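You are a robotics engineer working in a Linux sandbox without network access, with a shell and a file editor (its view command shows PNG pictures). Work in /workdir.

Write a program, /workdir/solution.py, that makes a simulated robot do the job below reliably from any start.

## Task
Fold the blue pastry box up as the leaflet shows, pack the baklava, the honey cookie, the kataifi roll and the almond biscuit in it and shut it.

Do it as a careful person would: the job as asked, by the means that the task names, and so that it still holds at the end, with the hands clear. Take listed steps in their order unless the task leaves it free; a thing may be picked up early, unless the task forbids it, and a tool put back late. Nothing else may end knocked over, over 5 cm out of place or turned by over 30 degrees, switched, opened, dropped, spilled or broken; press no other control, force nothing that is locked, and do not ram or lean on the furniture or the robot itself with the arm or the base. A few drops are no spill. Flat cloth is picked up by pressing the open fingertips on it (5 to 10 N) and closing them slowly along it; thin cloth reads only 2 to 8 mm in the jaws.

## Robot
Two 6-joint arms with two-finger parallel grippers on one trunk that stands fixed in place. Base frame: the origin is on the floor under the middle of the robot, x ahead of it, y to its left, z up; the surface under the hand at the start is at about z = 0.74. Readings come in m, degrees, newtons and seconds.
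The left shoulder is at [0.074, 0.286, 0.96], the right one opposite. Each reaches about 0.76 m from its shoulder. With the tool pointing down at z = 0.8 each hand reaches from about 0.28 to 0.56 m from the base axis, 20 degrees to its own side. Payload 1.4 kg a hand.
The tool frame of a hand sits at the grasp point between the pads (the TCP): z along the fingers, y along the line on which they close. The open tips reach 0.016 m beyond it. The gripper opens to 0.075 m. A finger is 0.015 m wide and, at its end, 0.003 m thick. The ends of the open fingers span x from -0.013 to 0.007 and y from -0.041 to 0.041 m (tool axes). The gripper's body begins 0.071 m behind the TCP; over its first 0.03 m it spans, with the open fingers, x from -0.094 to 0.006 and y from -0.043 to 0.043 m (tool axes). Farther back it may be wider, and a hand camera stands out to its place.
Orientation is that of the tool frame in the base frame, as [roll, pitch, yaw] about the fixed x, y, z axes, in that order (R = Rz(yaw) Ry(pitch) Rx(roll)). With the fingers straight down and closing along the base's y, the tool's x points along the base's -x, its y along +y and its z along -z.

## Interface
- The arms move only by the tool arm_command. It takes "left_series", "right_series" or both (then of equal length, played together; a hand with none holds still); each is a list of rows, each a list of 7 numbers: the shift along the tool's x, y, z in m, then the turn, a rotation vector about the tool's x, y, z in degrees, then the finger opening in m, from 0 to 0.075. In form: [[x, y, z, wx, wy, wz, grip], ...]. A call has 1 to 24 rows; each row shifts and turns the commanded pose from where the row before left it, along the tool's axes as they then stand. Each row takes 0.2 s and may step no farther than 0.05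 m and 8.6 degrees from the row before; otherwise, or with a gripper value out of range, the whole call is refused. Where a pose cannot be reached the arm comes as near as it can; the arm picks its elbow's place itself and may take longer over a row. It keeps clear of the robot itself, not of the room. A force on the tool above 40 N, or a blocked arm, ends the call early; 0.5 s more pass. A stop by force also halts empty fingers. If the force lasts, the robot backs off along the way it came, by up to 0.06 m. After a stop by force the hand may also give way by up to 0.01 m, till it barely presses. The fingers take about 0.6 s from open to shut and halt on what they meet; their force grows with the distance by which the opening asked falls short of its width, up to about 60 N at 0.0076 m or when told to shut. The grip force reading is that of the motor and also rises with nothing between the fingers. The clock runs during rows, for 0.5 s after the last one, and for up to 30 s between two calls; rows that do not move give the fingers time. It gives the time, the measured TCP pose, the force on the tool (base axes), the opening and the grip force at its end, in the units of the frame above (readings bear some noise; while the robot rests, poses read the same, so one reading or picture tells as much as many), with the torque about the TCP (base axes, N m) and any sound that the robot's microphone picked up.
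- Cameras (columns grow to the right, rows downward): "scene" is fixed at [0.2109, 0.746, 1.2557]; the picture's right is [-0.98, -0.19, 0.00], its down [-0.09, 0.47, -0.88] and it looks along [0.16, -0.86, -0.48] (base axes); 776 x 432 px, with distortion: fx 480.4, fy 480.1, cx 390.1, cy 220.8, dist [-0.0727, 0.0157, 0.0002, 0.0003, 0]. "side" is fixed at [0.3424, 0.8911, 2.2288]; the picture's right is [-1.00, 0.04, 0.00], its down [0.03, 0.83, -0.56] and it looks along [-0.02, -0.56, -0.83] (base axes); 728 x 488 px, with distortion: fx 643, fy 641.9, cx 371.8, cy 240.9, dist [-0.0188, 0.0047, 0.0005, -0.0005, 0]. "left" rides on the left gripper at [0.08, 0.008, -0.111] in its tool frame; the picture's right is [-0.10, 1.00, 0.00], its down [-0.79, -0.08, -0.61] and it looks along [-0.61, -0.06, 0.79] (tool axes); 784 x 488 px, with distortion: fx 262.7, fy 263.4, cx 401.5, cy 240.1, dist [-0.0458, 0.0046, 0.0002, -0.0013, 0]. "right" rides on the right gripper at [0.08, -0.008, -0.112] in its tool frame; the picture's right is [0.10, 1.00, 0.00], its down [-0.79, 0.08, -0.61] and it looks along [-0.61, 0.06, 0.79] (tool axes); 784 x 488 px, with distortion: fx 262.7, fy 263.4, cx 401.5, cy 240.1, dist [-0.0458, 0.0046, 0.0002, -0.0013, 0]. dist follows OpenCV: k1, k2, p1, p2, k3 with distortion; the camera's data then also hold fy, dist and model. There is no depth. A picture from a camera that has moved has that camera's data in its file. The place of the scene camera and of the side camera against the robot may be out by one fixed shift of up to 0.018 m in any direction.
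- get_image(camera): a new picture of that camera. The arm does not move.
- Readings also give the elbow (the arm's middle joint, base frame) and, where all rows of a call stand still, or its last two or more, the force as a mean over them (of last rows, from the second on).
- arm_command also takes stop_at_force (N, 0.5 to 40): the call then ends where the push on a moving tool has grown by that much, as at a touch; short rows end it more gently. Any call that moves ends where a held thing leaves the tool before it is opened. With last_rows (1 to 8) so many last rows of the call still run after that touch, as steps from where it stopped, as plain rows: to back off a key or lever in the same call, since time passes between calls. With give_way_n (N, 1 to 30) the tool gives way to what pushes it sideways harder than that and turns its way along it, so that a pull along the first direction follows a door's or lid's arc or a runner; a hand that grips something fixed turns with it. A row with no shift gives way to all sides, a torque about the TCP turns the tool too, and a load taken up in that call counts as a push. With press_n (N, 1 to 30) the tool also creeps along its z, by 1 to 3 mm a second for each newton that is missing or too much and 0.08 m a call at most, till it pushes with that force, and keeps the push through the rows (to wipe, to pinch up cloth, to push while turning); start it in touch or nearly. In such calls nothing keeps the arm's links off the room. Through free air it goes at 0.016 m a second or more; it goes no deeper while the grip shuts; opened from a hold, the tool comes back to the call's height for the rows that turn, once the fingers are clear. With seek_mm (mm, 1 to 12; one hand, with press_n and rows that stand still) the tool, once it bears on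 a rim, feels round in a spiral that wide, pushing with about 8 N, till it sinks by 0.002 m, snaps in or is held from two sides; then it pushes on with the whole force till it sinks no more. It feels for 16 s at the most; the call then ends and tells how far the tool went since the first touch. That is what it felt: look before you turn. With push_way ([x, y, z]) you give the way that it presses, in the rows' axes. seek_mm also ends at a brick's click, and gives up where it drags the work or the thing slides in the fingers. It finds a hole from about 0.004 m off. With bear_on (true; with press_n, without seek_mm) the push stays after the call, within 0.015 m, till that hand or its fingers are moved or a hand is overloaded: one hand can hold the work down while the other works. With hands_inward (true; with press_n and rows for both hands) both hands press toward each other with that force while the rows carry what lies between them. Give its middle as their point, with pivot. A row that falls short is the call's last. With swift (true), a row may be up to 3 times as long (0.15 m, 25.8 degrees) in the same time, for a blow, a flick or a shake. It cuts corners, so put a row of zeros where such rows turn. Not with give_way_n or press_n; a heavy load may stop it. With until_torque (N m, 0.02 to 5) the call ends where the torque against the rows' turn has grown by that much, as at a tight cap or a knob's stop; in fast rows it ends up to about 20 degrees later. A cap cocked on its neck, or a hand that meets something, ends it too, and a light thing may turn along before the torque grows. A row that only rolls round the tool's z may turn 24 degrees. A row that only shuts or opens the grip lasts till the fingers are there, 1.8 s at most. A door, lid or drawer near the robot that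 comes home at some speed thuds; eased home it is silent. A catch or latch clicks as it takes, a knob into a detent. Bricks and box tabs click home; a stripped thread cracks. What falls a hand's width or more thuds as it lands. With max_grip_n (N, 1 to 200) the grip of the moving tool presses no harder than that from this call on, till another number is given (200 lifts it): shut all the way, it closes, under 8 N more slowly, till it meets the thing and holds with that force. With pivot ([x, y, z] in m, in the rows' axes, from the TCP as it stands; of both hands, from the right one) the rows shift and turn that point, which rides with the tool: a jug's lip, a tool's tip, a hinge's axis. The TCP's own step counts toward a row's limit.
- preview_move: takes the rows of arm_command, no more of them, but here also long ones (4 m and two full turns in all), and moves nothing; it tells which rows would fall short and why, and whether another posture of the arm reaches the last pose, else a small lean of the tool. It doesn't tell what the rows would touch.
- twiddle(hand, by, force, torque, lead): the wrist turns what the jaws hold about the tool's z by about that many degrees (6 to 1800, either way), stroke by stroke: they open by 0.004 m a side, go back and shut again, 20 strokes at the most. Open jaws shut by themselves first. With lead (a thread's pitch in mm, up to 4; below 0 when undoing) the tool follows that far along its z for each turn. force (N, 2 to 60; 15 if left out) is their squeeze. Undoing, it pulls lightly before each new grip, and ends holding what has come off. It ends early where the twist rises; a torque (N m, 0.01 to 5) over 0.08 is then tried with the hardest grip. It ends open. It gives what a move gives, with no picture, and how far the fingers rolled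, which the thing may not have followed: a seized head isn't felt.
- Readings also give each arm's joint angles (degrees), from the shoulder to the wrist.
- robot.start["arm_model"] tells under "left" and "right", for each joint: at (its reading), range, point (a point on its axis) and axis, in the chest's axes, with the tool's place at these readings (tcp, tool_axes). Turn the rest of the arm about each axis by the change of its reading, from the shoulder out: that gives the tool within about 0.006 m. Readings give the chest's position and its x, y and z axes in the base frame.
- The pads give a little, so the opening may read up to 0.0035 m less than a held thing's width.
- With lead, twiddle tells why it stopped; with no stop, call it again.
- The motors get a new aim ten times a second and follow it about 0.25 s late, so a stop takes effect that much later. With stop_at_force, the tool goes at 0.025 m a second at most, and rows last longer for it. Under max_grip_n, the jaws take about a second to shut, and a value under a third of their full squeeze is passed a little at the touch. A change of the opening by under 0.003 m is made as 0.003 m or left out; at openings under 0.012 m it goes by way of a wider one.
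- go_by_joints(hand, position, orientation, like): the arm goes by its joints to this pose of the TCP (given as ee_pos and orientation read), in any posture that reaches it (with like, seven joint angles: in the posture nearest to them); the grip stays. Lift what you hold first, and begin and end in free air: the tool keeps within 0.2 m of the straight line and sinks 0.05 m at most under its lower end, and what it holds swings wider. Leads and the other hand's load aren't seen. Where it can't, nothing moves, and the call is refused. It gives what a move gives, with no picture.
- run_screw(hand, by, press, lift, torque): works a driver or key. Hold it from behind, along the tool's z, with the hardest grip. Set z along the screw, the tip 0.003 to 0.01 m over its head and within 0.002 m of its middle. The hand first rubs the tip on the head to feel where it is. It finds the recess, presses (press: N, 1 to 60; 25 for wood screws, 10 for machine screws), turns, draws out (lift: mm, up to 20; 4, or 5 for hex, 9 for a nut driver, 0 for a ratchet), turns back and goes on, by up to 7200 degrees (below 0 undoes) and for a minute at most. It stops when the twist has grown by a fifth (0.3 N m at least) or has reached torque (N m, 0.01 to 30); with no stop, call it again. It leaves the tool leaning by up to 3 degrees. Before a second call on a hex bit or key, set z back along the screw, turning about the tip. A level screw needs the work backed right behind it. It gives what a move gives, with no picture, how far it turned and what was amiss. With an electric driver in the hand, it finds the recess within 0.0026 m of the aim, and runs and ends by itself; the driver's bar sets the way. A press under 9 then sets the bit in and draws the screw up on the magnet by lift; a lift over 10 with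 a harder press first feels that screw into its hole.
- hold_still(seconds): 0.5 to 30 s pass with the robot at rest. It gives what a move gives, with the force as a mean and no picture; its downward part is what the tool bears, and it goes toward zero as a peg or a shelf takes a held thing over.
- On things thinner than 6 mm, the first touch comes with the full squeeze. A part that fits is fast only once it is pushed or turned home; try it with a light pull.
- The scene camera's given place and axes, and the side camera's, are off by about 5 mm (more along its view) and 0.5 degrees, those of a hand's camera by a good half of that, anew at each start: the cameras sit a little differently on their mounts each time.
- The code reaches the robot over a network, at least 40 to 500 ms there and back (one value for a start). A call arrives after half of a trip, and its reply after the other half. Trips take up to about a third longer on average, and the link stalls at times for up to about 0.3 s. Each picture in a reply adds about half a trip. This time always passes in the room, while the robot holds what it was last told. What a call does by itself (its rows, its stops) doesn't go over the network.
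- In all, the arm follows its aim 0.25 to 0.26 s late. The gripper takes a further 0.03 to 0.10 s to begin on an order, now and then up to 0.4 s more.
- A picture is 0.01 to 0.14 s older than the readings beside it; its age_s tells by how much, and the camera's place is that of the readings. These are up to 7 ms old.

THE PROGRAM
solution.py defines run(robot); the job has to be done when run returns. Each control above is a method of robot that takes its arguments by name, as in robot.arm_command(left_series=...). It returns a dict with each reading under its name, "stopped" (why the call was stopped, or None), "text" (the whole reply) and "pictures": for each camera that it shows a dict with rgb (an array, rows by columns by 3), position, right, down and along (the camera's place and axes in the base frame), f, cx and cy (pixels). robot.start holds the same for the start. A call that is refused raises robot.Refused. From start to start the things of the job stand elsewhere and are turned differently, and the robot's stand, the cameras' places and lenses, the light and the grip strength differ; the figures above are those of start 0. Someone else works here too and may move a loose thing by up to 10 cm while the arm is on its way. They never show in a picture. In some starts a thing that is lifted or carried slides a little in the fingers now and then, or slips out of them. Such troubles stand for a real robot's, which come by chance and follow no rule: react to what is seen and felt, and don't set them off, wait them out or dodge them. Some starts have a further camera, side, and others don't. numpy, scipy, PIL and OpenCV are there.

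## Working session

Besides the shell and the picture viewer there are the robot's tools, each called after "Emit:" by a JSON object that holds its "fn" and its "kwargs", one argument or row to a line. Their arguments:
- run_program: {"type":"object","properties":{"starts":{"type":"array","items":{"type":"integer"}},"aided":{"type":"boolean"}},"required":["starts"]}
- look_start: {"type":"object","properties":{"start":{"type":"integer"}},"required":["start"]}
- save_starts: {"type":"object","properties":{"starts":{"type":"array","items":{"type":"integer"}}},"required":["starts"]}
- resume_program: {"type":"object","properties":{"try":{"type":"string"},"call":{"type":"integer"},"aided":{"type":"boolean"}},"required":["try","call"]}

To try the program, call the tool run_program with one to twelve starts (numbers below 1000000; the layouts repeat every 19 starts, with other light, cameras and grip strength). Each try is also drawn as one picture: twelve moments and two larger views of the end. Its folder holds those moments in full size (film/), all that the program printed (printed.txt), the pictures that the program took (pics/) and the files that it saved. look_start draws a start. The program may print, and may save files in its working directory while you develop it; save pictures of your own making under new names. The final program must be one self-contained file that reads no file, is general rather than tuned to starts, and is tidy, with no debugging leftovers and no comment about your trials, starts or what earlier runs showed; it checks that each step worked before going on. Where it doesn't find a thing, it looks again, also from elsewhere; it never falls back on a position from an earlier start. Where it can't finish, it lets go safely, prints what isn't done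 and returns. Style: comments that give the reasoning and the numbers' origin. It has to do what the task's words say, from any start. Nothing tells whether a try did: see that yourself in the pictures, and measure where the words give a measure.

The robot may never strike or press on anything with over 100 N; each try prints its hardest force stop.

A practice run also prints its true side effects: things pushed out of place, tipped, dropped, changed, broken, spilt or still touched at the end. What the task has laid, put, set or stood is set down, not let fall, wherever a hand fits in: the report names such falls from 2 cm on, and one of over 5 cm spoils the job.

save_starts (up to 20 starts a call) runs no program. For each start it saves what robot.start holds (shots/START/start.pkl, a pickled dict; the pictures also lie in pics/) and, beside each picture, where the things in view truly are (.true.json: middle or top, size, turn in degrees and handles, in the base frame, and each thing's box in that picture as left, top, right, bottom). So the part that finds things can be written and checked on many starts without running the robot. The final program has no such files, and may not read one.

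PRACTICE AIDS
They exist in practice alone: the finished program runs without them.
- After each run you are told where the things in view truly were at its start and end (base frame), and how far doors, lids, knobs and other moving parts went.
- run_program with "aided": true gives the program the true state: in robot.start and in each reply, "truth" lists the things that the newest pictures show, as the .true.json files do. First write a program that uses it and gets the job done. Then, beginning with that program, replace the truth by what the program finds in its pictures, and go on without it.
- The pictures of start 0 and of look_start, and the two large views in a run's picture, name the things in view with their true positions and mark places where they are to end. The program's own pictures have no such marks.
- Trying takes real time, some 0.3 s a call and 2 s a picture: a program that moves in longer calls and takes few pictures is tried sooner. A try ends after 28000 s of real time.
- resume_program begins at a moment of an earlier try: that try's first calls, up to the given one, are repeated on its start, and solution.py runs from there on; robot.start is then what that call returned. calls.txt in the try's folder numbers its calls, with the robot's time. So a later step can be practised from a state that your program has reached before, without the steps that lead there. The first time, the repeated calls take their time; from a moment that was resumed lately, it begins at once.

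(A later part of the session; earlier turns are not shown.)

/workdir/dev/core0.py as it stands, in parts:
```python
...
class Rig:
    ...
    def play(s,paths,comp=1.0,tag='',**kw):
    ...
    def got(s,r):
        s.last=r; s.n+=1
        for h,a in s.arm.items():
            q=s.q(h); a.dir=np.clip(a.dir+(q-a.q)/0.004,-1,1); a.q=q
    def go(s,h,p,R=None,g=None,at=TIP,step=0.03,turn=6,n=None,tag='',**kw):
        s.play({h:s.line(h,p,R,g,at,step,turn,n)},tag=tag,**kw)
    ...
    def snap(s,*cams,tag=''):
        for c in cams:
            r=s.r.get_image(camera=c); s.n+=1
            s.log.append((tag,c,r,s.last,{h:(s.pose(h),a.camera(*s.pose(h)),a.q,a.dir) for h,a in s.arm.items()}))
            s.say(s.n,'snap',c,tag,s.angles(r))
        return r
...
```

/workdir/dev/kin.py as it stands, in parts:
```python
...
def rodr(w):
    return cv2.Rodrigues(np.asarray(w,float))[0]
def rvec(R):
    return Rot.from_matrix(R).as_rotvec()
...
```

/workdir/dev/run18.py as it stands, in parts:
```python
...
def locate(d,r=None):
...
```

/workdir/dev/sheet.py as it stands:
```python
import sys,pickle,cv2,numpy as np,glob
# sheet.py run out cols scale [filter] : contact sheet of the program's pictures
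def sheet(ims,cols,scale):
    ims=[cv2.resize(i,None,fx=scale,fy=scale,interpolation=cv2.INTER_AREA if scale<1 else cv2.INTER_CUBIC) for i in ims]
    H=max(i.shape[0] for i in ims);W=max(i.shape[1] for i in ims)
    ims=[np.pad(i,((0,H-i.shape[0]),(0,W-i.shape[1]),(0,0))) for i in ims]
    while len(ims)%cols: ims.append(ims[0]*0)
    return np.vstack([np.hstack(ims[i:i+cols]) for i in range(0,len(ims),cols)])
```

```bash
cd /workdir; ls; ls dev runs; cat dev/kin.py dev/core0.py dev/run18.py dev/mk.sh
```

```text
__pycache__
dev
pics
runs
shots
solution.py
start0
util_view.py
v
dev:
base0.py
base1.py
cal.pkl
cal0.py
cal1.py
core0.py
e1.py
e2.py
e3.py
e4.py
e5.py
e6.py
e7.py
e8.py
fit0.py
fit1.py
fr1.py
kin.py
lag0.py
mean.npy
mk.sh
mkcal.py
par18.pkl
pics.py
run18.py
sheet.py
vis0.py

runs:
002_start0
003_start18
003_start5
004_start18
005_start18
006_start18
007_start18
008_start18
009_start18
import numpy as np, cv2, pickle, time
from scipy.spatial.transform import Rotation as Rot
np.set_printoptions(precision=4,suppress=True,linewidth=200)
def rodr(w):
    return cv2.Rodrigues(np.asarray(w,float))[0]
def rvec(R):
    return Rot.from_matrix(R).as_rotvec()
def rot(axis,deg):
    a={'x':[1,0,0],'y':[0,1,0],'z':[0,0,1]}[axis] if isinstance(axis,str) else axis
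    return rodr(np.radians(deg)*np.array(a,float)/np.linalg.norm(a))
DOWN=np.diag([-1.,1,-1])
J6=[0,1,3,4,5,6]
class Kin:
    def __init__(s,start,h):
        m=start['arm_model'][h]; c=np.array(start['chest position'])
        s.q0=np.radians(np.array(m['at'])[J6]); s.lim=np.radians(np.array(m['range'])[J6])
        s.pt=np.array(m['point'])[J6]+c; s.ax=np.array(m['axis'])[J6]; s.ax/=np.linalg.norm(s.ax,axis=1)[:,None]
        s.p0=np.array(m['tcp'])+c; u,_,v=np.linalg.svd(np.array(m['tool_axes']).T); s.R0=u@v
    def fk(s,q,full=False):
        R=np.eye(3); t=np.zeros(3); P=[];A=[]
        for i in range(6):
            P.append(R@s.pt[i]+t);A.append(R@s.ax[i])
            Ri=rodr(s.ax[i]*(q[i]-s.q0[i]))
            t=t+R@(s.pt[i]-Ri@s.pt[i]); R=R@Ri
        p=R@s.p0+t
        if full: return p,R@s.R0,np.array(P),np.array(A)
        return p,R@s.R0
    def jac(s,q):
        p,R,P,A=s.fk(q,True)
        return p,R,np.vstack([np.cross(A,p-P).T,A.T])
    def ik(s,p,R,q,it=30):
        q=np.array(q,float)
        for _ in range(it):
            pc,Rc,J=s.jac(q); e=np.r_[p-pc,0.2*rvec(R@Rc.T)]; J[3:]*=0.2
            if np.linalg.norm(e)<2e-5: break
            dq=np.linalg.solve(J.T@J+1e-5*np.eye(6),J.T@e)
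            q=q+dq*min(1,0.4/max(1e-9,abs(dq).max()))
        return q,np.linalg.norm(e)
    def margin(s,q):
        return np.degrees(np.minimum(q-s.lim[:,0],s.lim[:,1]-q))
from kin import *
HANDS=('left','right')
def tool(yaw=0,pitch=0,roll=0):
    return rot('z',yaw)@rot('y',-pitch)@rot('x',roll)@DOWN
PRIOR=np.array([0.03,0.04,0.04,0.06,0.05,0.04]+[0.012]*6+[0.003]*3+[0.005]*3+[0.001,0.001,0.001,0.004,0.004,0.004]+[0.002]*6)
FLEX=np.array([0,0.002,0.0015,0.012,0.013,0.01])
PLAY=np.array([0.003,0.0005,0.0005,0.001,0.001,0.001])
LAG=np.radians([0.22,0.7,0.45,0.45,0.38,0.36])
MOUNT={'left':(np.array([0.08,0.0076,-0.111]),np.array([[-0.0976,0.9952,0],[-0.7868,-0.0772,-0.6123],[-0.6093,-0.0598,0.7906]]).T),
       'right':(np.array([0.08,-0.0076,-0.1119]),np.array([[0.0976,0.9952,0],[-0.7871,0.0772,-0.612],[-0.6091,0.0597,0.7908]]).T)}
class Arm:
    def __init__(s,start,h):
        s.h=h; s.kin=Kin(start,h); s.par=np.zeros(len(PRIOR)); s.dir=np.zeros(6)
    def weight(s,q):
        p,R,P,A=s.kin.fk(q,True)
        coms=np.array([(P[1]+P[2])/2,(P[2]+P[3])/2,(P[3]+P[4])/2,P[5],p+R@[-0.04,0,-0.1]]); m=np.array([1.24,0.85,0.46,0.35,0.55])*9.81
        tau=np.zeros(6)
        for j in range(1,6):
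            r=m[j-1:]@(coms[j-1:]-P[j]); tau[j]=A[j,1]*r[0]-A[j,0]*r[1]
        return tau
    def true_fk(s,q,d=None):
        d=s.dir if d is None else d; x=s.par
        p,R=s.kin.fk(q+x[:6]+(FLEX+x[18:24])*s.weight(q)-(PLAY+x[24:30])*d)
        B=rodr(x[9:12]); o=s.kin.pt[0]
        return o+x[6:9]+B@(p-o),B@R
    def camera(s,p,R):
        t,M=MOUNT[s.h]
        return p+R@(t+s.par[12:15]),R@rodr(s.par[15:18])@M
    def true_ik(s,p,R,q,d=None):
        for _ in range(30):
            pc,Rc=s.true_fk(q,d); J=s.kin.jac(q)[2]; e=np.r_[p-pc,0.2*rvec(R@Rc.T)]; J[3:]*=0.2
            if np.linalg.norm(e)<5e-5: break
            dq=np.linalg.solve(J.T@J+1e-5*np.eye(6),J.T@e)
            q=q+dq*min(1,0.4/max(1e-9,abs(dq).max()))
        return q,np.linalg.norm(e)
TIP=np.array([-0.002,0,0.016])
class Rig:
    def __init__(s,robot):
        s.r=robot; s.last=robot.start; s.log=[]; s.f=open('log.txt','w'); s.truth={}; s.n=0
        st=robot.start if 'arm_model' in robot.start else pickle.load(open('/workdir/shots/0/start.pkl','rb'))
        s.arm={h:Arm(st,h) for h in HANDS}
        for h,a in s.arm.items():
            a.cmd=s.meas(h); a.q=s.q(h); a.qd=a.q.copy(); a.grip=min(0.075,max(0,s.last[h+'_gripper_width'])); a.lead=np.zeros(6)
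    def calibrated(s,par):
        for h,a in s.arm.items():
            a.par=par[h]; a.aim=a.true_fk(a.q)
    def say(s,*a): print(*a,file=s.f,flush=True)
    def meas(s,h):
        return np.array(s.last[h+'_ee_pos']),Rot.from_euler('xyz',s.last[h+'_orientation'],degrees=True).as_matrix()
    def q(s,h):
        q=np.radians(np.array(s.last[h+'_joint angles'])[J6]); p,R,J=s.arm[h].kin.jac(q)
        return q+np.linalg.solve(J[:3].T@J[:3]/1e-4**2+np.eye(6)/6e-4**2,J[:3].T@(np.array(s.last[h+'_ee_pos'])-p)/1e-4**2)
    def pose(s,h): return s.arm[h].true_fk(s.arm[h].q)
    def line(s,h,p,R=None,g=None,at=TIP,step=0.03,turn=6,n=None,start=None):
        a=s.arm[h]; p0,R0,g0=start or (*a.aim,a.grip); R=R0 if R is None else R; g=g0 if g is None else g
        at=np.array(at); a0=p0+R0@at; p=np.array(p,float); rv=rvec(R@R0.T)
        n=n or max(1,int(np.ceil(max(np.linalg.norm(p-a0)/step,np.linalg.norm(p-R@at-p0)/step,np.degrees(np.linalg.norm(rv))/turn))))
        out=[]
        for t in np.arange(1,n+1)/n:
            Rt=rodr(rv*t)@R0; out.append((a0+(p-a0)*t-Rt@at,Rt,g0+(g-g0)*t))
        return out
    def play(s,paths,comp=1.0,tag='',**kw):
        n=max(len(p) for p in paths.values()); rows={}
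        for h,path in paths.items():
            a=s.arm[h]; rows[h]=[]; qd=a.qd; qs=[]
            for p,R,g in path:
                qd,e=a.true_ik(p,R,qd)
                if e>1e-3 or a.kin.margin(qd).min()<1.2:
                    s.say('UNREACHABLE',tag,h,p,np.degrees(qd),e); raise RuntimeError('unreachable '+tag)
                qs.append(qd)
            for (p,R,g),qd in zip(path,qs):
                a.lead=np.clip(a.lead+8*(qd-a.qd),-LAG,LAG); a.qd=qd
                pc,Rc=a.kin.fk(qd+a.lead*comp); p0,R0=a.cmd
                rows[h].append([*map(float,R0.T@(pc-p0)),*map(float,np.degrees(rvec(R0.T@Rc))),float(np.clip(g,0,0.075))]); a.cmd=(pc,Rc)
            a.aim=path[-1][:2]; a.grip=path[-1][2]
            rows[h]+=[[0]*6+[rows[h][-1][6]]]*(n-len(path))
        for i in range(0,n,24):
            s.got(s.r.arm_command(**{h+'_series':r[i:i+24] for h,r in rows.items()},**kw))
            if s.last['stopped'] or 'out of reach' in s.last['text']:
                s.say('STOP',s.last['stopped'],[l for l in s.last['text'].split('\n') if 'reach' in l]); break
        for h in paths: s.show(h,tag)
    def got(s,r):
        s.last=r; s.n+=1
        for h,a in s.arm.items():
            q=s.q(h); a.dir=np.clip(a.dir+(q-a.q)/0.004,-1,1); a.q=q
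    def go(s,h,p,R=None,g=None,at=TIP,step=0.03,turn=6,n=None,tag='',**kw):
        s.play({h:s.line(h,p,R,g,at,step,turn,n)},tag=tag,**kw)
    def show(s,h,tag=''):
        p,R=s.pose(h); pc,Rc=s.arm[h].aim; b,Rb=getattr(s,'box',(np.zeros(3),np.eye(3)))
        snd=[l for l in s.last['text'].split('\n') if 'sound' in l or 'heard' in l or 'click' in l]
        s.say(s.n,tag,h[0],'tip',np.round(Rb.T@(p+R@TIP-b)*1e3,1),'err',np.round(Rb.T@(p+R@TIP-pc-Rc@TIP)*1e3,1),'F',np.round(Rb.T@s.last[h+'_contact_force']).astype(int),'w',s.last[h+'_gripper_width'],s.angles(),*snd)
    def angles(s,r=None):
        r=r or s.last; out=''
        for t in r.get('truth') or []:
            s.truth[t['name']]=t
            if 'now' in t and abs(t['now'])>0.5 and 'blue' in t['name']: out+=' %s=%.0f'%(''.join(w[0] for w in t['name'].split()[3:]),t['now'])
            if t['name']=='blue pastry box': out+=' box(%.3f %.3f %.3f y%.0f t%.0f)'%(*t['centre'],t['yaw'],t['tilt'])
        return out
    def snap(s,*cams,tag=''):
        for c in cams:
            r=s.r.get_image(camera=c); s.n+=1
            s.log.append((tag,c,r,s.last,{h:(s.pose(h),a.camera(*s.pose(h)),a.q,a.dir) for h,a in s.arm.items()}))
            s.say(s.n,'snap',c,tag,s.angles(r))
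        return r
    def save(s): pickle.dump(s.log,open('log.pkl','wb'))
    def B(s,u,v,z): return s.box[0]+s.box[1]@np.array([u,v,z])
    def T(s,yaw=0,pitch=0,roll=0): return s.box[1]@rot('z',90)@tool(yaw,pitch,roll)
def run(robot):
    d=Rig(robot); d.calibrated(pickle.load(open('/workdir/dev/par18.pkl','rb')))
    d.box=(np.array([0.408,-0.043,0.74]),rot('z',-97))
    try: body(d)
    except RuntimeError as e: print(e)
    finally: d.save()
REF={'':(0,0),'left outer wall':(-0.1258,0),'right outer wall':(0.1258,0),'front wall':(0,-0.0783),'back wall':(0,0.0783),'left inner wall':(-0.18,0),'right inner wall':(0.18,0),'left front ear':(-0.1215,-0.077),'right front ear':(0.1215,-0.077),'left back ear':(-0.1215,0.077),'right back ear':(0.1215,0.077)}
def locate(d,r=None):
    tr=(r or d.last)['truth']; A=[];Bm=[]
    b=[t for t in tr if t['name']=='blue pastry box'][0]; a=np.radians(b['yaw']); c=np.array(b['centre'][:2])
    ax=[t for t in tr if t['name'].endswith(('outer wall','front wall','back wall')) and 'blue' in t['name']]
    num=0;den=0
    for t in tr:
        k=t['name'][16:]
        if t['name'].startswith('blue pastry box ') and k in REF and abs(t['centre'][2]-0.741)<0.002:
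            r0=np.array([[np.cos(a),-np.sin(a)],[np.sin(a),np.cos(a)]])@REF[k]; e=np.array(t['centre'][:2])-c-r0
            if np.linalg.norm(e)<0.004: num+=r0[0]*e[1]-r0[1]*e[0]; den+=r0@r0
    d.box=(np.r_[c,0.74],rot('z',np.degrees(a+num/(den+0.005))))
def fing(sg,g): return np.array([-0.002,sg*(g/2+0.0017),0.016])
def pinchpath(d,h,P,steps,yaw,pitch,sg):
    out=[]
    for roll,g,dz in steps:
        R=d.T(yaw,pitch,-sg*roll); out.append((P+[0,0,dz]-R@fing(sg,g),R,g))
    return out
#!/bin/bash
cd /workdir/dev; cat "$@" | grep -v -E '^from (kin|core0|core1|vis0|vis1|model|rig) import' > ../solution.py; python3 -m py_compile ../solution.py
```

```bash
cd /workdir; cat dev/e8.py; cat dev/vis0.py dev/fit0.py dev/pics.py util_view.py; ls start0/pics; ls shots/18 shots/18/pics
```

```text
def body(d):
    B,T=d.B,d.T
    h='right'; G=0.075; fb=np.array([-0.002,-G/2,0.016])
    for name,r0,pitch,drag,steps in [
        ('a',4,0,0.012,[(0.006,0.0,4),(0.010,0.005,8),(0.014,0.011,12),(0.018,0.018,16),(0.022,0.024,20)]),
        ('b',4,0,0.018,[(0.012,-0.004,4),(0.016,0.003,8),(0.02,0.011,12),(0.024,0.018,16),(0.028,0.024,20)]),
        ('c',4,25,0.012,[(0.006,0.0,4),(0.010,0.005,8),(0.014,0.011,12),(0.018,0.018,16),(0.022,0.024,20)]),
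        ('d',12,0,0.012,[(0.006,0.0,12),(0.010,0.005,14),(0.014,0.011,16),(0.018,0.018,18),(0.022,0.024,20)]),
        ]:
        locate(d); d.say('---',name)
        d.go('left',B(-0.04,0,0.03),T(-90,35),g=0); d.go('left',B(-0.04,0,0.006))
        d.go('left',B(-0.04,0,-0.018),n=4,tag='hold')
        d.go(h,B(0.209,0,0.03),T(0,pitch,r0),g=G,at=fb)
        d.go(h,B(0.209,0,0.005),at=fb)
        d.go(h,B(0.209,0,-0.007),at=fb,n=3,tag='press')
        d.go('left',B(-0.04+drag+0.008,0,-0.018),n=4,tag='drag'); d.snap(h,tag=name)
        d.play({h:[(B(0.209-du,0,z)-T(0,pitch,r)@fb,T(0,pitch,r),G) for du,z,r in steps]},tag='lift'); d.snap(h,tag=name)
        if name!='d':
            d.go(h,B(0.24,0,0.03),at=fb); d.go('left',B(-0.04,0,-0.018),n=4,tag='drag');d.go('left',B(-0.04,0,0.02)); d.last=d.last|{'truth':d.snap(h)['truth']}; d.log.pop()
from kin import *
def camR(pc):
    u,_,v=np.linalg.svd(np.array([pc['right'],pc['down'],pc['along']]).T); return u@v
def proj_c(pc,X):
    z=np.maximum(X[...,2],1e-4); x=X[...,0]/z; y=X[...,1]/z
    k1,k2,p1,p2,k3=pc['dist']; r2=np.minimum(x*x+y*y,4.5); f=1+r2*(k1+r2*(k2+r2*k3))
    xd=x*f+2*p1*x*y+p2*(r2+2*x*x); yd=y*f+p1*(r2+2*y*y)+2*p2*x*y
    return np.stack([pc['f']*xd+pc['cx'],pc['fy']*yd+pc['cy']],-1)
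def proj(pc,P,pose=None):
    t,R=pose or (pc['position'],camR(pc))
    return proj_c(pc,(P-t)@R)
def rectify(pc,pose,x0,x1,y0,y1,res,z=0.0015,img=None):
    xs=np.arange(x0,x1,res); ys=np.arange(y1,y0,-res)
    X,Y=np.meshgrid(xs,ys); uv=proj(pc,np.stack([X,Y,X*0+z],-1),pose).astype(np.float32)
    return cv2.remap(pc['rgb'] if img is None else img,uv[...,0],uv[...,1],cv2.INTER_CUBIC)
def boxpose(truth):
    b=[t for t in truth if t['name']=='blue pastry box'][0]
    return np.r_[b['centre'][:2],0.74],rot('z',b['yaw'])
def sample(img,uv):
    uv=uv.astype(np.float32); sh=uv.shape[:-1]
    o=cv2.remap(img,uv[...,0].reshape(sh[0],-1),uv[...,1].reshape(sh[0],-1),cv2.INTER_LINEAR,borderMode=cv2.BORDER_CONSTANT,borderValue=np.nan)
    return o.reshape(sh+img.shape[2:])
from vis0 import *
HALF=[(0.011,-0.103),(0.098,-0.103),(0.098,-0.1015),(0.122,-0.1015),(0.1445,-0.088),(0.1445,-0.058),None,(0.1465,-0.0535),(0.153,-0.0535),None,(0.155,-0.051),(0.2045,-0.050),(0.2045,0.05),(0.155,0.051),None,(0.1445,0.058),(0.1445,0.088),(0.122,0.1015),(0.105,0.1015),None,(0.1,0.112),(0.118,0.13),(0.129,0.16),(0.129,0.195),(0.0925,0.203),None,(0.09,0.208),(0.09,0.24),(0.078,0.252),(0,0.252)]
def outline_pts(half,step=0.004):
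    P=[];N=[];I=[]
    for i,(a,b) in enumerate(zip(half[:-1],half[1:])):
        if a is None or b is None: continue
        a=np.array(a);b=np.array(b);L=np.linalg.norm(b-a)
        if L<0.003: continue
        n=max(1,int(L/step)); d=(b-a)/L
        for t in (np.arange(n)+0.5)/n:
            for s in (1,-1):
                p=a+(b-a)*t; P.append([s*p[0],p[1],0.0015]);N.append([s*d[1],-d[0],0]);I.append(i)
    return np.array(P),np.array(N),np.array(I)
def blueness(rgb):
    f=cv2.GaussianBlur(rgb.astype(np.float32),(0,0),0.7)
    return np.dstack([(f[...,2]-f[...,0])/(f.sum(-1)+30),f[...,0]-f[...,2]])
def fit(pc,pose,P,N,ranges=(40,30,20,12,8,5,4,3,3),prior=(0.01,0.06)):
    B=blueness(pc['rgb']); t,R=pose; t0,R0=pose
    for rg in ranges:
        uv=proj(pc,P,(t,R)); T=np.cross([0,0,1.],N)
        tu=proj(pc,P+T*1e-3,(t,R))-uv; n=np.c_[tu[:,1],-tu[:,0]]; n/=np.linalg.norm(n,axis=1)[:,None]+1e-12
        n*=np.sign(((proj(pc,P+N*1e-3,(t,R))-uv)*n).sum(1))[:,None]
        s=np.arange(-rg-3,rg+3.01,0.5)
        S=sample(B,uv[:,None]+n[:,None]*s[None,:,None])
        g=S[:,7:-5,1]-S[:,5:-7,1]
        good=(S[:,:-12,0]>0.03)&(S[:,12:,0]<-0.12)
        g=np.where(good,g,0); g=np.nan_to_num(g)*(1-0.3*abs(s[6:-6])/rg)
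        k=g.argmax(1); ok=(g.max(1)>8)&(((P-t)@R)[:,2]>0.03)
        # sub-pixel: half level crossing of R-B
        d=np.zeros(len(P))
        for i in np.nonzero(ok)[0]:
            w=S[i,k[i]:k[i]+13,1]; m=(w[:2].mean()+w[-2:].mean())/2
            d[i]=s[k[i]]-0.25+0.5*np.clip((w[-2:].mean()-w)/(w[-2:].mean()-w[:2].mean()),0,1).sum()
        tgt=uv+n*d[:,None]; ok&=np.isfinite(d)
        for it in range(4):
            def res(x):
                return ((proj(pc,P[ok],(t+x[:3],rodr(x[3:])@R))-tgt[ok])*n[ok]).sum(1)
            r=res(np.zeros(6)); Jm=np.array([(res(e*1e-5)-r)/1e-5 for e in np.eye(6)]).T
            sc=max(0.5,rg/5); w=1/(1+(r/sc)**2)/sc**2/4
            W=np.diag([1/prior[0]**2]*3+[1/prior[1]**2]*3)
            x=-np.linalg.solve(Jm.T@(Jm*w[:,None])+W,Jm.T@(w*r)+W@np.r_[t-t0,rvec(R@R0.T)])
            t=t+x[:3];R=rodr(x[3:])@R
    cov=np.linalg.inv(Jm.T@(Jm*w[:,None])+W)
    return (t,R),ok,r,cov
if __name__=='__main__':
    import sys
    P,N,I=outline_pts(HALF); ims=[];out=[]
    for run in ['003_start18','003_start5']:
      for tag,h,r,l in [x for x in pickle.load(open(f'../runs/{run}/log.pkl','rb')) if x[0]=='cal']:
        pc=r['pictures'][h]; b,Rb=boxpose(r['truth'])
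        pose=(Rb.T@(pc['position']-b),Rb.T@camR(pc))
        p2,ok,res,cov=fit(pc,pose,P,N)
        if ok.sum()>130 and np.median(abs(res))<1.0:
            im=rectify(pc,p2,-0.22,0.22,-0.12,0.27,0.00025).astype(np.float32)
            m=(im.max(-1)>60)&(np.ptp(im,axis=-1)>20)
            m=cv2.erode(m.astype(np.uint8),np.ones((1,1)))
            bad=cv2.dilate(cv2.morphologyEx(1-m,cv2.MORPH_OPEN,np.ones((15,15))),np.ones((15,15)))
            ims.append((im*(1-bad[...,None]),1-bad))
            if len(ims)==1: A=ims[0][0];Wt=ims[0][1].astype(float)
            else: A=A+ims[-1][0];Wt=Wt+ims[-1][1]; ims[-1]=0
    print(len(ims))
    A=(A+A[:,::-1])/(Wt+Wt[:,::-1]+1e-6)[...,None]
    np.save('mean.npy',A)
    im=A.clip(0,255).astype(np.uint8).copy()
    for u in np.arange(0,0.22,0.01): cv2.line(im,(int((u+0.22)/0.00025),0),(int((u+0.22)/0.00025),2000),(255,255,0) if round(u*100)%5==0 else (120,120,120))
    for v in np.arange(-0.12,0.27,0.01): cv2.line(im,(0,int((0.27-v)/0.00025)),(2000,int((0.27-v)/0.00025)),(255,255,0) if round(v*100)%5==0 else (120,120,120))
    for p in P: cv2.circle(im,(int((p[0]+0.22)/0.00025),int((0.27-p[1])/0.00025)),2,(255,0,0),-1)
    cv2.imwrite('../v/a.png',im[:,840:,::-1])
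from sheet import *
a=sys.argv; L=pickle.load(open(sorted(glob.glob('/workdir/runs/%s*'%a[1]))[-1]+'/log.pkl','rb'))
cams=a[4].split(',') if len(a)>4 else ['left','right','scene','side']
ims=[]
for i,x in enumerate(L):
    if x[1] in cams and 'pictures' in x[2] and x[1] in x[2]['pictures']:
        im=x[2]['pictures'][x[1]]['rgb'].copy()
        if x[1] in('left','right'): im=im[:380,100:700].copy()
        im=(255*(im/255.)**0.7).astype(np.uint8)
        cv2.putText(im,'%d %s %s'%(i,x[1],x[0]),(5,22),0,0.7,(255,255,0),2); ims.append(im)
if len(a)>5: ims=eval('ims[%s]'%a[5])
cv2.imwrite('/workdir/v/a.png',sheet(ims,int(a[2]),float(a[3]))[...,::-1])
import cv2, numpy as np, pickle, sys
def crop(path,x0,y0,x1,y1,s,out):
    im=cv2.imread(path)[y0:y1,x0:x1]
    cv2.imwrite(out,cv2.resize(im,None,fx=s,fy=s,interpolation=cv2.INTER_CUBIC))
if __name__=='__main__':
    a=sys.argv
    crop(a[1],*map(int,a[2:6]),float(a[6]),a[7])
000_left.json
000_left.png
000_right.json
000_right.png
000_scene.json
000_scene.png
000_side.json
000_side.png
shots/18:
pics
start.pkl

shots/18/pics:
000_left.json
000_left.png
000_left.true.json
000_right.json
000_right.png
000_right.true.json
000_scene.json
000_scene.png
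000_scene.true.json
000_side.json
000_side.png
000_side.true.json
```

View /workdir/start0/pics/000_scene.png

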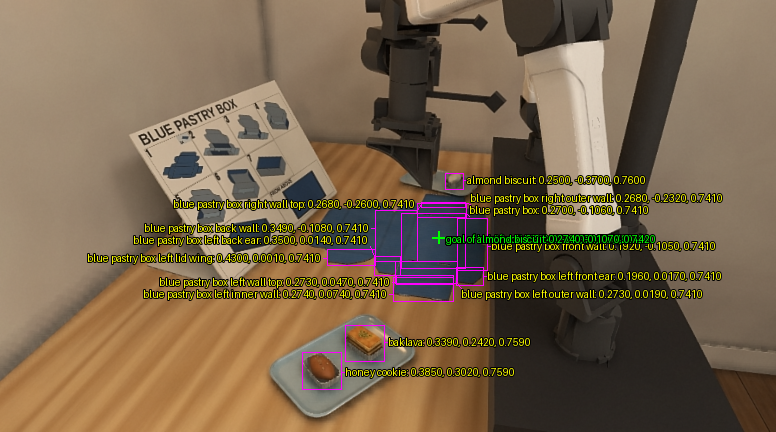

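```bash
cd /workdir; ls runs/009_start18 runs/009_start18/film; cat runs/009_start18/log.txt | head -40; ls v; python3 -c "
import json
for t in json.load(open('shots/18/pics/000_side.true.json')): print(t)
" | head -40
```

```text
runs/009_start18:
calls.txt
film
film.png
log.pkl
log.txt
pics
printed.txt
solution.py

runs/009_start18/film:
00_0s.png
01_5s.png
02_11s.png
03_16s.png
04_22s.png
05_27s.png
06_32s.png
07_37s.png
08_43s.png
09_49s.png
10_54s.png
11_54s.png
--- a
1  l tip [-39.6  -3.3  29.2] err [ 0.4 -3.3 -0.8] F [-2 -4  0] w 0.0  box(0.408 -0.043 0.741 y-97 t0)
2  l tip [-39.1   0.8   6. ] err [ 0.9  0.8 -0. ] F [0 1 2] w 0.0  box(0.408 -0.043 0.741 y-97 t0)
3 hold l tip [-36.    0.8   4.9] err [ 4.   0.8 22.9] F [-3 -2 12] w 0.0  box(0.409 -0.044 0.741 y-97 t0)
4  r tip [171.7   0.1  34.2] err [0.1 0.1 1.6] F [ 0 -1  0] w 0.075  box(0.409 -0.044 0.741 y-97 t0)
5  r tip [173.3   0.1   9. ] err [1.7 0.1 1.4] F [ 0 -1  1] w 0.075  box(0.409 -0.044 0.741 y-97 t0)
6 press r tip [173.1  -0.3   1.3] err [ 1.5 -0.3  5.7] F [-1  2  5] w 0.075  box(0.409 -0.044 0.741 y-97 t0)
7 drag l tip [-28.8   8.3   4.3] err [-8.8  8.3 22.3] F [-7 -5 12] w 0.0  box(0.413 -0.051 0.741 y-97 t0)
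8 snap right a  box(0.413 -0.051 0.741 y-97 t0)
9 lift r tip [169.   -1.2  31.4] err [17.3 -1.2 -5.4] F [ 1  2 -1] w 0.075  box(0.413 -0.051 0.741 y-97 t0) riw=9 rwt=9 row=4
10 snap right a  box(0.413 -0.051 0.741 y-97 t0) riw=9 rwt=9 row=4
11  r tip [206.1  -2.6  42.4] err [ 1.3 -2.6 -0.4] F [ 0  3 -1] w 0.075  box(0.414 -0.056 0.741 y-97 t0)
12 drag l tip [-25.3  11.6   4.4] err [14.7 11.6 22.4] F [-1  3  6] w 0.0  box(0.414 -0.056 0.741 y-97 t0)
13  l tip [-37.2  -3.7  16.7] err [ 2.8 -3.7 -3.3] F [ 1  0 -2] w 0.0  box(0.414 -0.055 0.741 y-97 t0)
14 snap right   box(0.414 -0.055 0.741 y-97 t0)
--- b
15  l tip [-42.8   1.5  29.7] err [-2.8  1.5 -0.3] F [-3 -4  0] w 0.0  box(0.414 -0.055 0.741 y-97 t0)
16  l tip [-39.8  -0.3   6.8] err [ 0.2 -0.3  0.8] F [-2 -2  2] w 0.0  box(0.414 -0.055 0.741 y-97 t0)
17 hold l tip [-38.    1.9   4.7] err [ 2.   1.9 22.7] F [-3 -3 10] w 0.0  box(0.415 -0.056 0.741 y-97 t0)
18  r tip [173.5  -0.6  33.1] err [ 2.  -0.6  0.4] F [ 1 -1  0] w 0.075  box(0.415 -0.057 0.741 y-97 t0)
19  r tip [172.2   1.3   8.2] err [0.6 1.3 0.6] F [ 1 -1  1] w 0.075  box(0.415 -0.057 0.741 y-97 t0)
20 press r tip [172.4  -0.5   0.9] err [ 0.8 -0.5  5.3] F [ 0 -1  5] w 0.075  box(0.415 -0.057 0.741 y-97 t0)
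21 drag l tip [-29.3   7.4   4.4] err [-15.3   7.4  22.4] F [-8 -5 11] w 0.0  box(0.419 -0.063 0.741 y-97 t0)
22 snap right b  box(0.419 -0.063 0.741 y-97 t0)
23 lift r tip [167.1  -1.7  29.3] err [21.3 -1.7 -7.6] F [3 2 0] w 0.075  box(0.419 -0.063 0.741 y-97 t0) riw=12 rwt=12
24 snap right b  box(0.419 -0.063 0.741 y-97 t0) riw=12 rwt=12
25  r tip [205.   -2.1  39.8] err [ 0.2 -2.1 -3.1] F [ 0  1 -1] w 0.075  box(0.420 -0.070 0.741 y-97 t0)
26 drag l tip [-20.8  12.4   4.5] err [19.2 12.4 22.5] F [2 3 4] w 0.0  box(0.421 -0.072 0.741 y-97 t0)
27  l tip [-36.9  -4.1  18.7] err [ 3.1 -4.1 -1.3] F [ 1 -1 -1] w 0.0  box(0.420 -0.070 0.741 y-97 t0)
28 snap right   box(0.420 -0.070 0.741 y-97 t0)
--- c
29  l tip [-40.4   2.1  34.3] err [-0.4  2.1  4.3] F [-2 -3  0] w 0.0  box(0.420 -0.070 0.741 y-97 t0)
30  l tip [-38.5  -0.3   6.2] err [ 1.5 -0.3  0.2] F [1 0 1] w 0.0  box(0.420 -0.070 0.741 y-97 t0)
31 hold l tip [-35.8   2.5   4.1] err [ 4.2  2.5 22.1] F [-6 -6 11] w 0.0  box(0.421 -0.073 0.741 y-97 t0)
32  r tip [173.2  -0.1  31.5] err [ 1.6  1.  -0.8] F [-1  3  0] w 0.075  box(0.421 -0.073 0.741 y-97 t0)
33  r tip [172.1  -0.7   5.8] err [ 0.5  0.4 -1.6] F [0 2 1] w 0.075  box(0.421 -0.073 0.741 y-97 t0)
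34 press r tip [172.2  -0.8   3.3] err [0.6 0.3 8. ] F [ 0 -4 12] w 0.075  box(0.421 -0.073 0.741 y-97 t0)
35 drag l tip [-30.5   6.1   4.3] err [-10.5   6.1  22.3] F [-8 -6 12] w 0.0  box(0.424 -0.076 0.741 y-97 t0)
36 snap right c  box(0.424 -0.076 0.741 y-97 t0)
37 lift r tip [168.   -5.8  30.2] err [16.3 -0.4 -5.4] F [ 3  1 -1] w 0.075  box(0.424 -0.077 0.741 y-97 t0) riw=8 rwt=8 row=3
a.png
all_scene.png
all_side.png
b.png
time_s
things
```

```bash
cd /workdir; python3 - <<'E'
import json
j=json.load(open('shots/18/pics/000_side.true.json'))
for t in j['things']: print(t)
E
ls pics; ls runs/002_start0/pics | head -50
```

```text
{'name': 'blue pastry box', 'centre': [0.408, -0.043, 0.741], 'size': [0.201, 0.107, 0.002], 'yaw': -97.0, 'tilt': 0, 'foot_top_z': [0.74, 0.742], 'box': [316, 213, 399, 300]}
{'name': 'baklava', 'centre': [0.404, 0.317, 0.759], 'size': [0.054, 0.032, 0.028], 'yaw': -5.0, 'tilt': 0, 'foot_top_z': [0.745, 0.773], 'box': [446, 375, 481, 405]}
{'name': 'blue pastry box inside', 'top': [0.412, -0.043, 0.742], 'size': [0.162, 0.081], 'yaw': -97.0}
{'name': 'honey cookie', 'centre': [0.416, 0.392, 0.759], 'size': [0.054, 0.032, 0.028], 'yaw': -12.0, 'tilt': 0, 'foot_top_z': [0.745, 0.773], 'box': [468, 416, 504, 444]}
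{'name': 'kataifi roll', 'centre': [0.54, -0.393, 0.759], 'size': [0.054, 0.032, 0.028], 'yaw': -2.0, 'tilt': 0, 'foot_top_z': [0.745, 0.773], 'box': [221, 164, 246, 182]}
{'name': 'almond biscuit', 'centre': [0.536, -0.318, 0.759], 'size': [0.054, 0.032, 0.028], 'yaw': 5.0, 'tilt': 0, 'foot_top_z': [0.745, 0.773], 'box': [235, 183, 260, 202]}
{'name': 'blue pastry box right front ear', 'centre': [0.316, -0.153, 0.741], 'handles': [[0.318, -0.172, 0.741]], 'moves': 'turns', 'axis': [-0.99, 0.13, 0.0], 'pivot': [0.317, -0.13, 0.741], 'now': -0.0, 'shut_open': [90.0, 0.0], 'box': [353, 194, 379, 213]}
{'name': 'blue pastry box right outer wall', 'centre': [0.392, -0.168, 0.741], 'moves': 'turns', 'axis': [-0.99, 0.13, 0.0], 'pivot': [0.395, -0.143, 0.741], 'now': 0.0, 'shut_open': [90.0, 0.0], 'box': [308, 198, 359, 228]}
{'name': 'blue pastry box front wall', 'centre': [0.331, -0.033, 0.741], 'moves': 'turns', 'axis': [0.13, 0.99, 0.0], 'pivot': [0.355, -0.036, 0.741], 'now': 0.0, 'shut_open': [90.0, 0.0], 'box': [360, 207, 420, 280]}
{'name': 'blue pastry box right wall top', 'centre': [0.388, -0.195, 0.741], 'moves': 'turns', 'axis': [-0.99, 0.13, 0.0], 'pivot': [0.389, -0.192, 0.741], 'now': 0.0, 'shut_open': [90.0, 0.0], 'box': [309, 197, 350, 212]}
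{'name': 'blue pastry box left front ear', 'centre': [0.348, 0.088, 0.741], 'handles': [[0.354, 0.105, 0.741]], 'moves': 'turns', 'axis': [0.99, -0.13, 0.0], 'pivot': [0.343, 0.065, 0.741], 'now': -0.0, 'shut_open': [90.0, 0.0], 'box': [400, 272, 424, 298]}
{'name': 'blue pastry box right inner wall', 'centre': [0.385, -0.221, 0.741], 'handles': [[0.383, -0.238, 0.741]], 'moves': 'turns', 'axis': [-0.99, 0.13, 0.0], 'pivot': [0.388, -0.197, 0.741], 'now': 0.0, 'shut_open': [90.0, 0.0], 'box': [303, 184, 349, 211]}
{'name': 'blue pastry box right back ear', 'centre': [0.469, -0.173, 0.741], 'handles': [[0.463, -0.191, 0.741]], 'moves': 'turns', 'axis': [-0.99, 0.13, 0.0], 'pivot': [0.474, -0.151, 0.741], 'now': 0.0, 'shut_open': [90.0, 0.0], 'box': [293, 214, 315, 236]}
{'name': 'blue pastry box left outer wall', 'centre': [0.424, 0.082, 0.741], 'moves': 'turns', 'axis': [0.99, -0.13, 0.0], 'pivot': [0.421, 0.057, 0.741], 'now': 0.0, 'shut_open': [90.0, 0.0], 'box': [352, 281, 411, 321]}
{'name': 'blue pastry box left wall top', 'centre': [0.428, 0.109, 0.741], 'moves': 'turns', 'axis': [0.99, -0.13, 0.0], 'pivot': [0.428, 0.107, 0.741], 'now': 0.0, 'shut_open': [90.0, 0.0], 'box': [363, 301, 410, 321]}
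{'name': 'blue pastry box back wall', 'centre': [0.486, -0.053, 0.741], 'moves': 'turns', 'axis': [-0.13, -0.99, 0.0], 'pivot': [0.461, -0.05, 0.741], 'now': -0.0, 'shut_open': [90.0, 0.0], 'box': [294, 228, 351, 308]}
000_left.json
000_left.png
000_right.json
000_right.png
000_scene.json
000_scene.png
000_side.json
000_side.png
005_right.json
005_right.png
007_right.json
007_right.png
009_right.json
009_right.png
011_right.json
011_right.png
014_right.json
014_right.png
017_right.json
017_right.png
```

View /workdir/runs/009_start18/film.png

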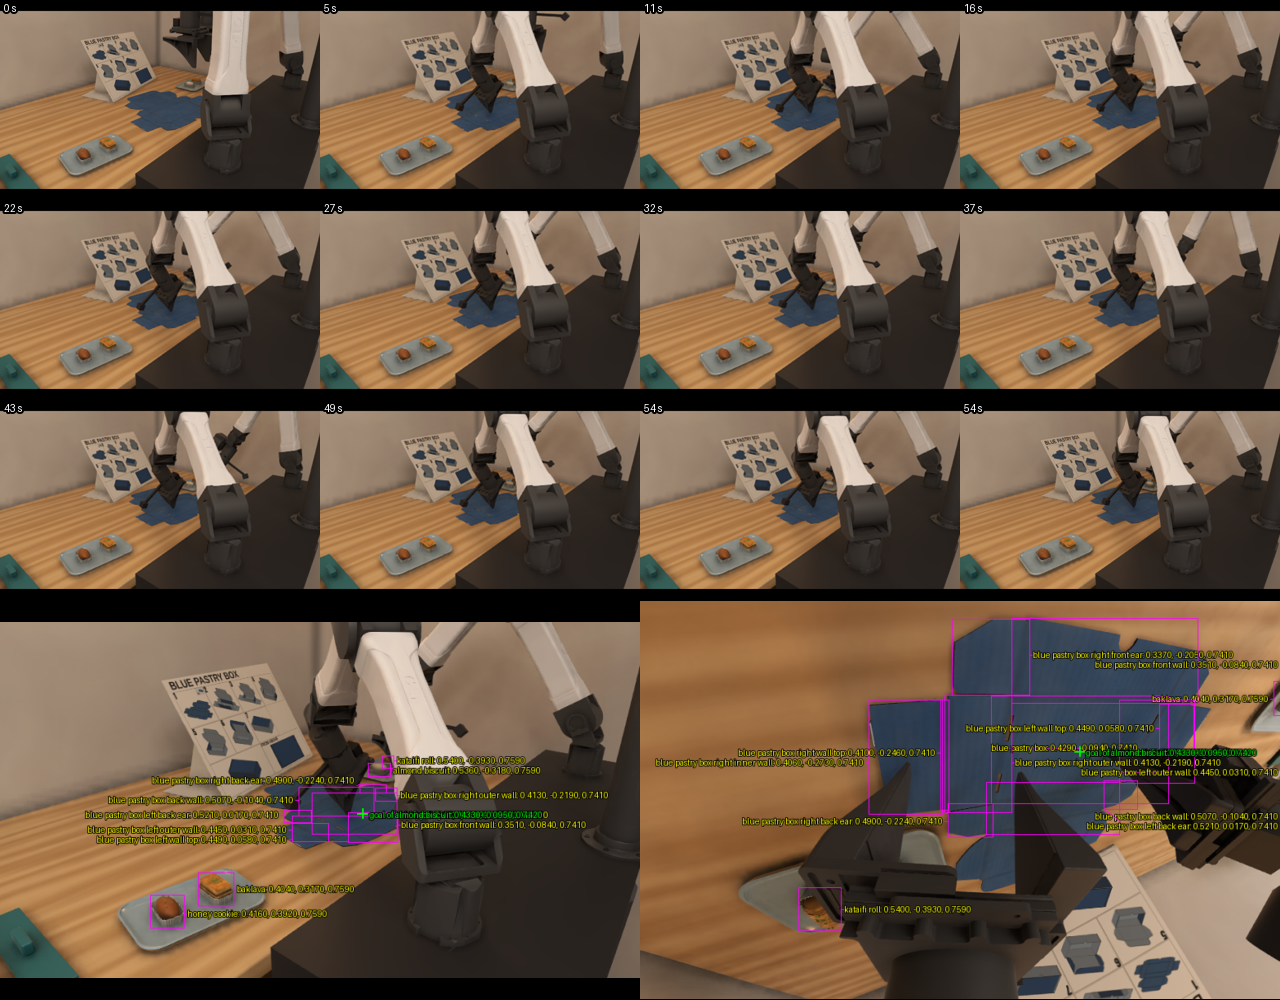

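```bash
cd /workdir/dev; cat > e9.py <<'E'
def body(d):
    B,T=d.B,d.T
    h='right'; G=0.075; fb=np.array([-0.002,-G/2,0.016]); pitch=20
    locate(d)
    d.go('left',B(-0.06,0,0.03),T(-90,40),g=0); d.go('left',B(-0.06,0,0.006))
    d.go('left',B(-0.06,0,-0.018),n=4,tag='hold')
    d.go(h,B(0.209,0,0.03),T(0,pitch,4),g=G,at=fb)
    d.go(h,B(0.209,0,0.005),at=fb)
    d.go(h,B(0.209,0,-0.005),at=fb,n=3,tag='press')
    d.go('left',B(-0.04,0,-0.018),n=4,tag='drag'); locate(d,d.snap(h))
    steps=[(0.006,0.0,4),(0.010,0.005,8),(0.014,0.011,12),(0.018,0.018,16),(0.022,0.024,20)]
    d.play({h:[(B(0.204-du,0,z)-T(0,pitch,r)@fb,T(0,pitch,r),G) for du,z,r in steps]},tag='lift'); d.snap(h)
    d.go('left',B(-0.06,0,-0.018),n=4,tag='undrag')
    def f(u,z,r,g,tag=''):
        path=[];p0,R0=d.arm[h].aim;g0=d.arm[h].grip; a0=p0+R0@[-0.002,-g0/2,0.016]; R=T(0,pitch,r); rv=rvec(R@R0.T); a1=B(u,0,z)
        n=int(max(np.linalg.norm(a1-a0)/0.008,np.degrees(np.linalg.norm(rv))/5,abs(g-g0)/0.01))+1
        for t in np.arange(1,n+1)/n:
            Rt=rodr(rv*t)@R0; gt=g0+(g-g0)*t; path.append((a0+(a1-a0)*t-Rt@[-0.002,-gt/2,0.016],Rt,gt))
        d.play({h:path},tag=tag)
    f(0.165,0.024,20,G); d.snap(h,'scene')
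    f(0.145,0.03,10,G); d.snap(h,'scene')
    f(0.125,0.03,0,0.05); d.snap(h,'scene')
    f(0.105,0.035,0,0.03); d.snap(h,'scene')
    f(0.125,0.05,0,0.075); d.snap(h,'scene')
    f(0.16,0.13,0,0.075); d.snap(h,'scene')
    d.got(d.r.hold_still(seconds=10)); d.snap(h,'scene')
E
./mk.sh kin.py core0.py run18.py e9.py
```

```text
(no output)
```

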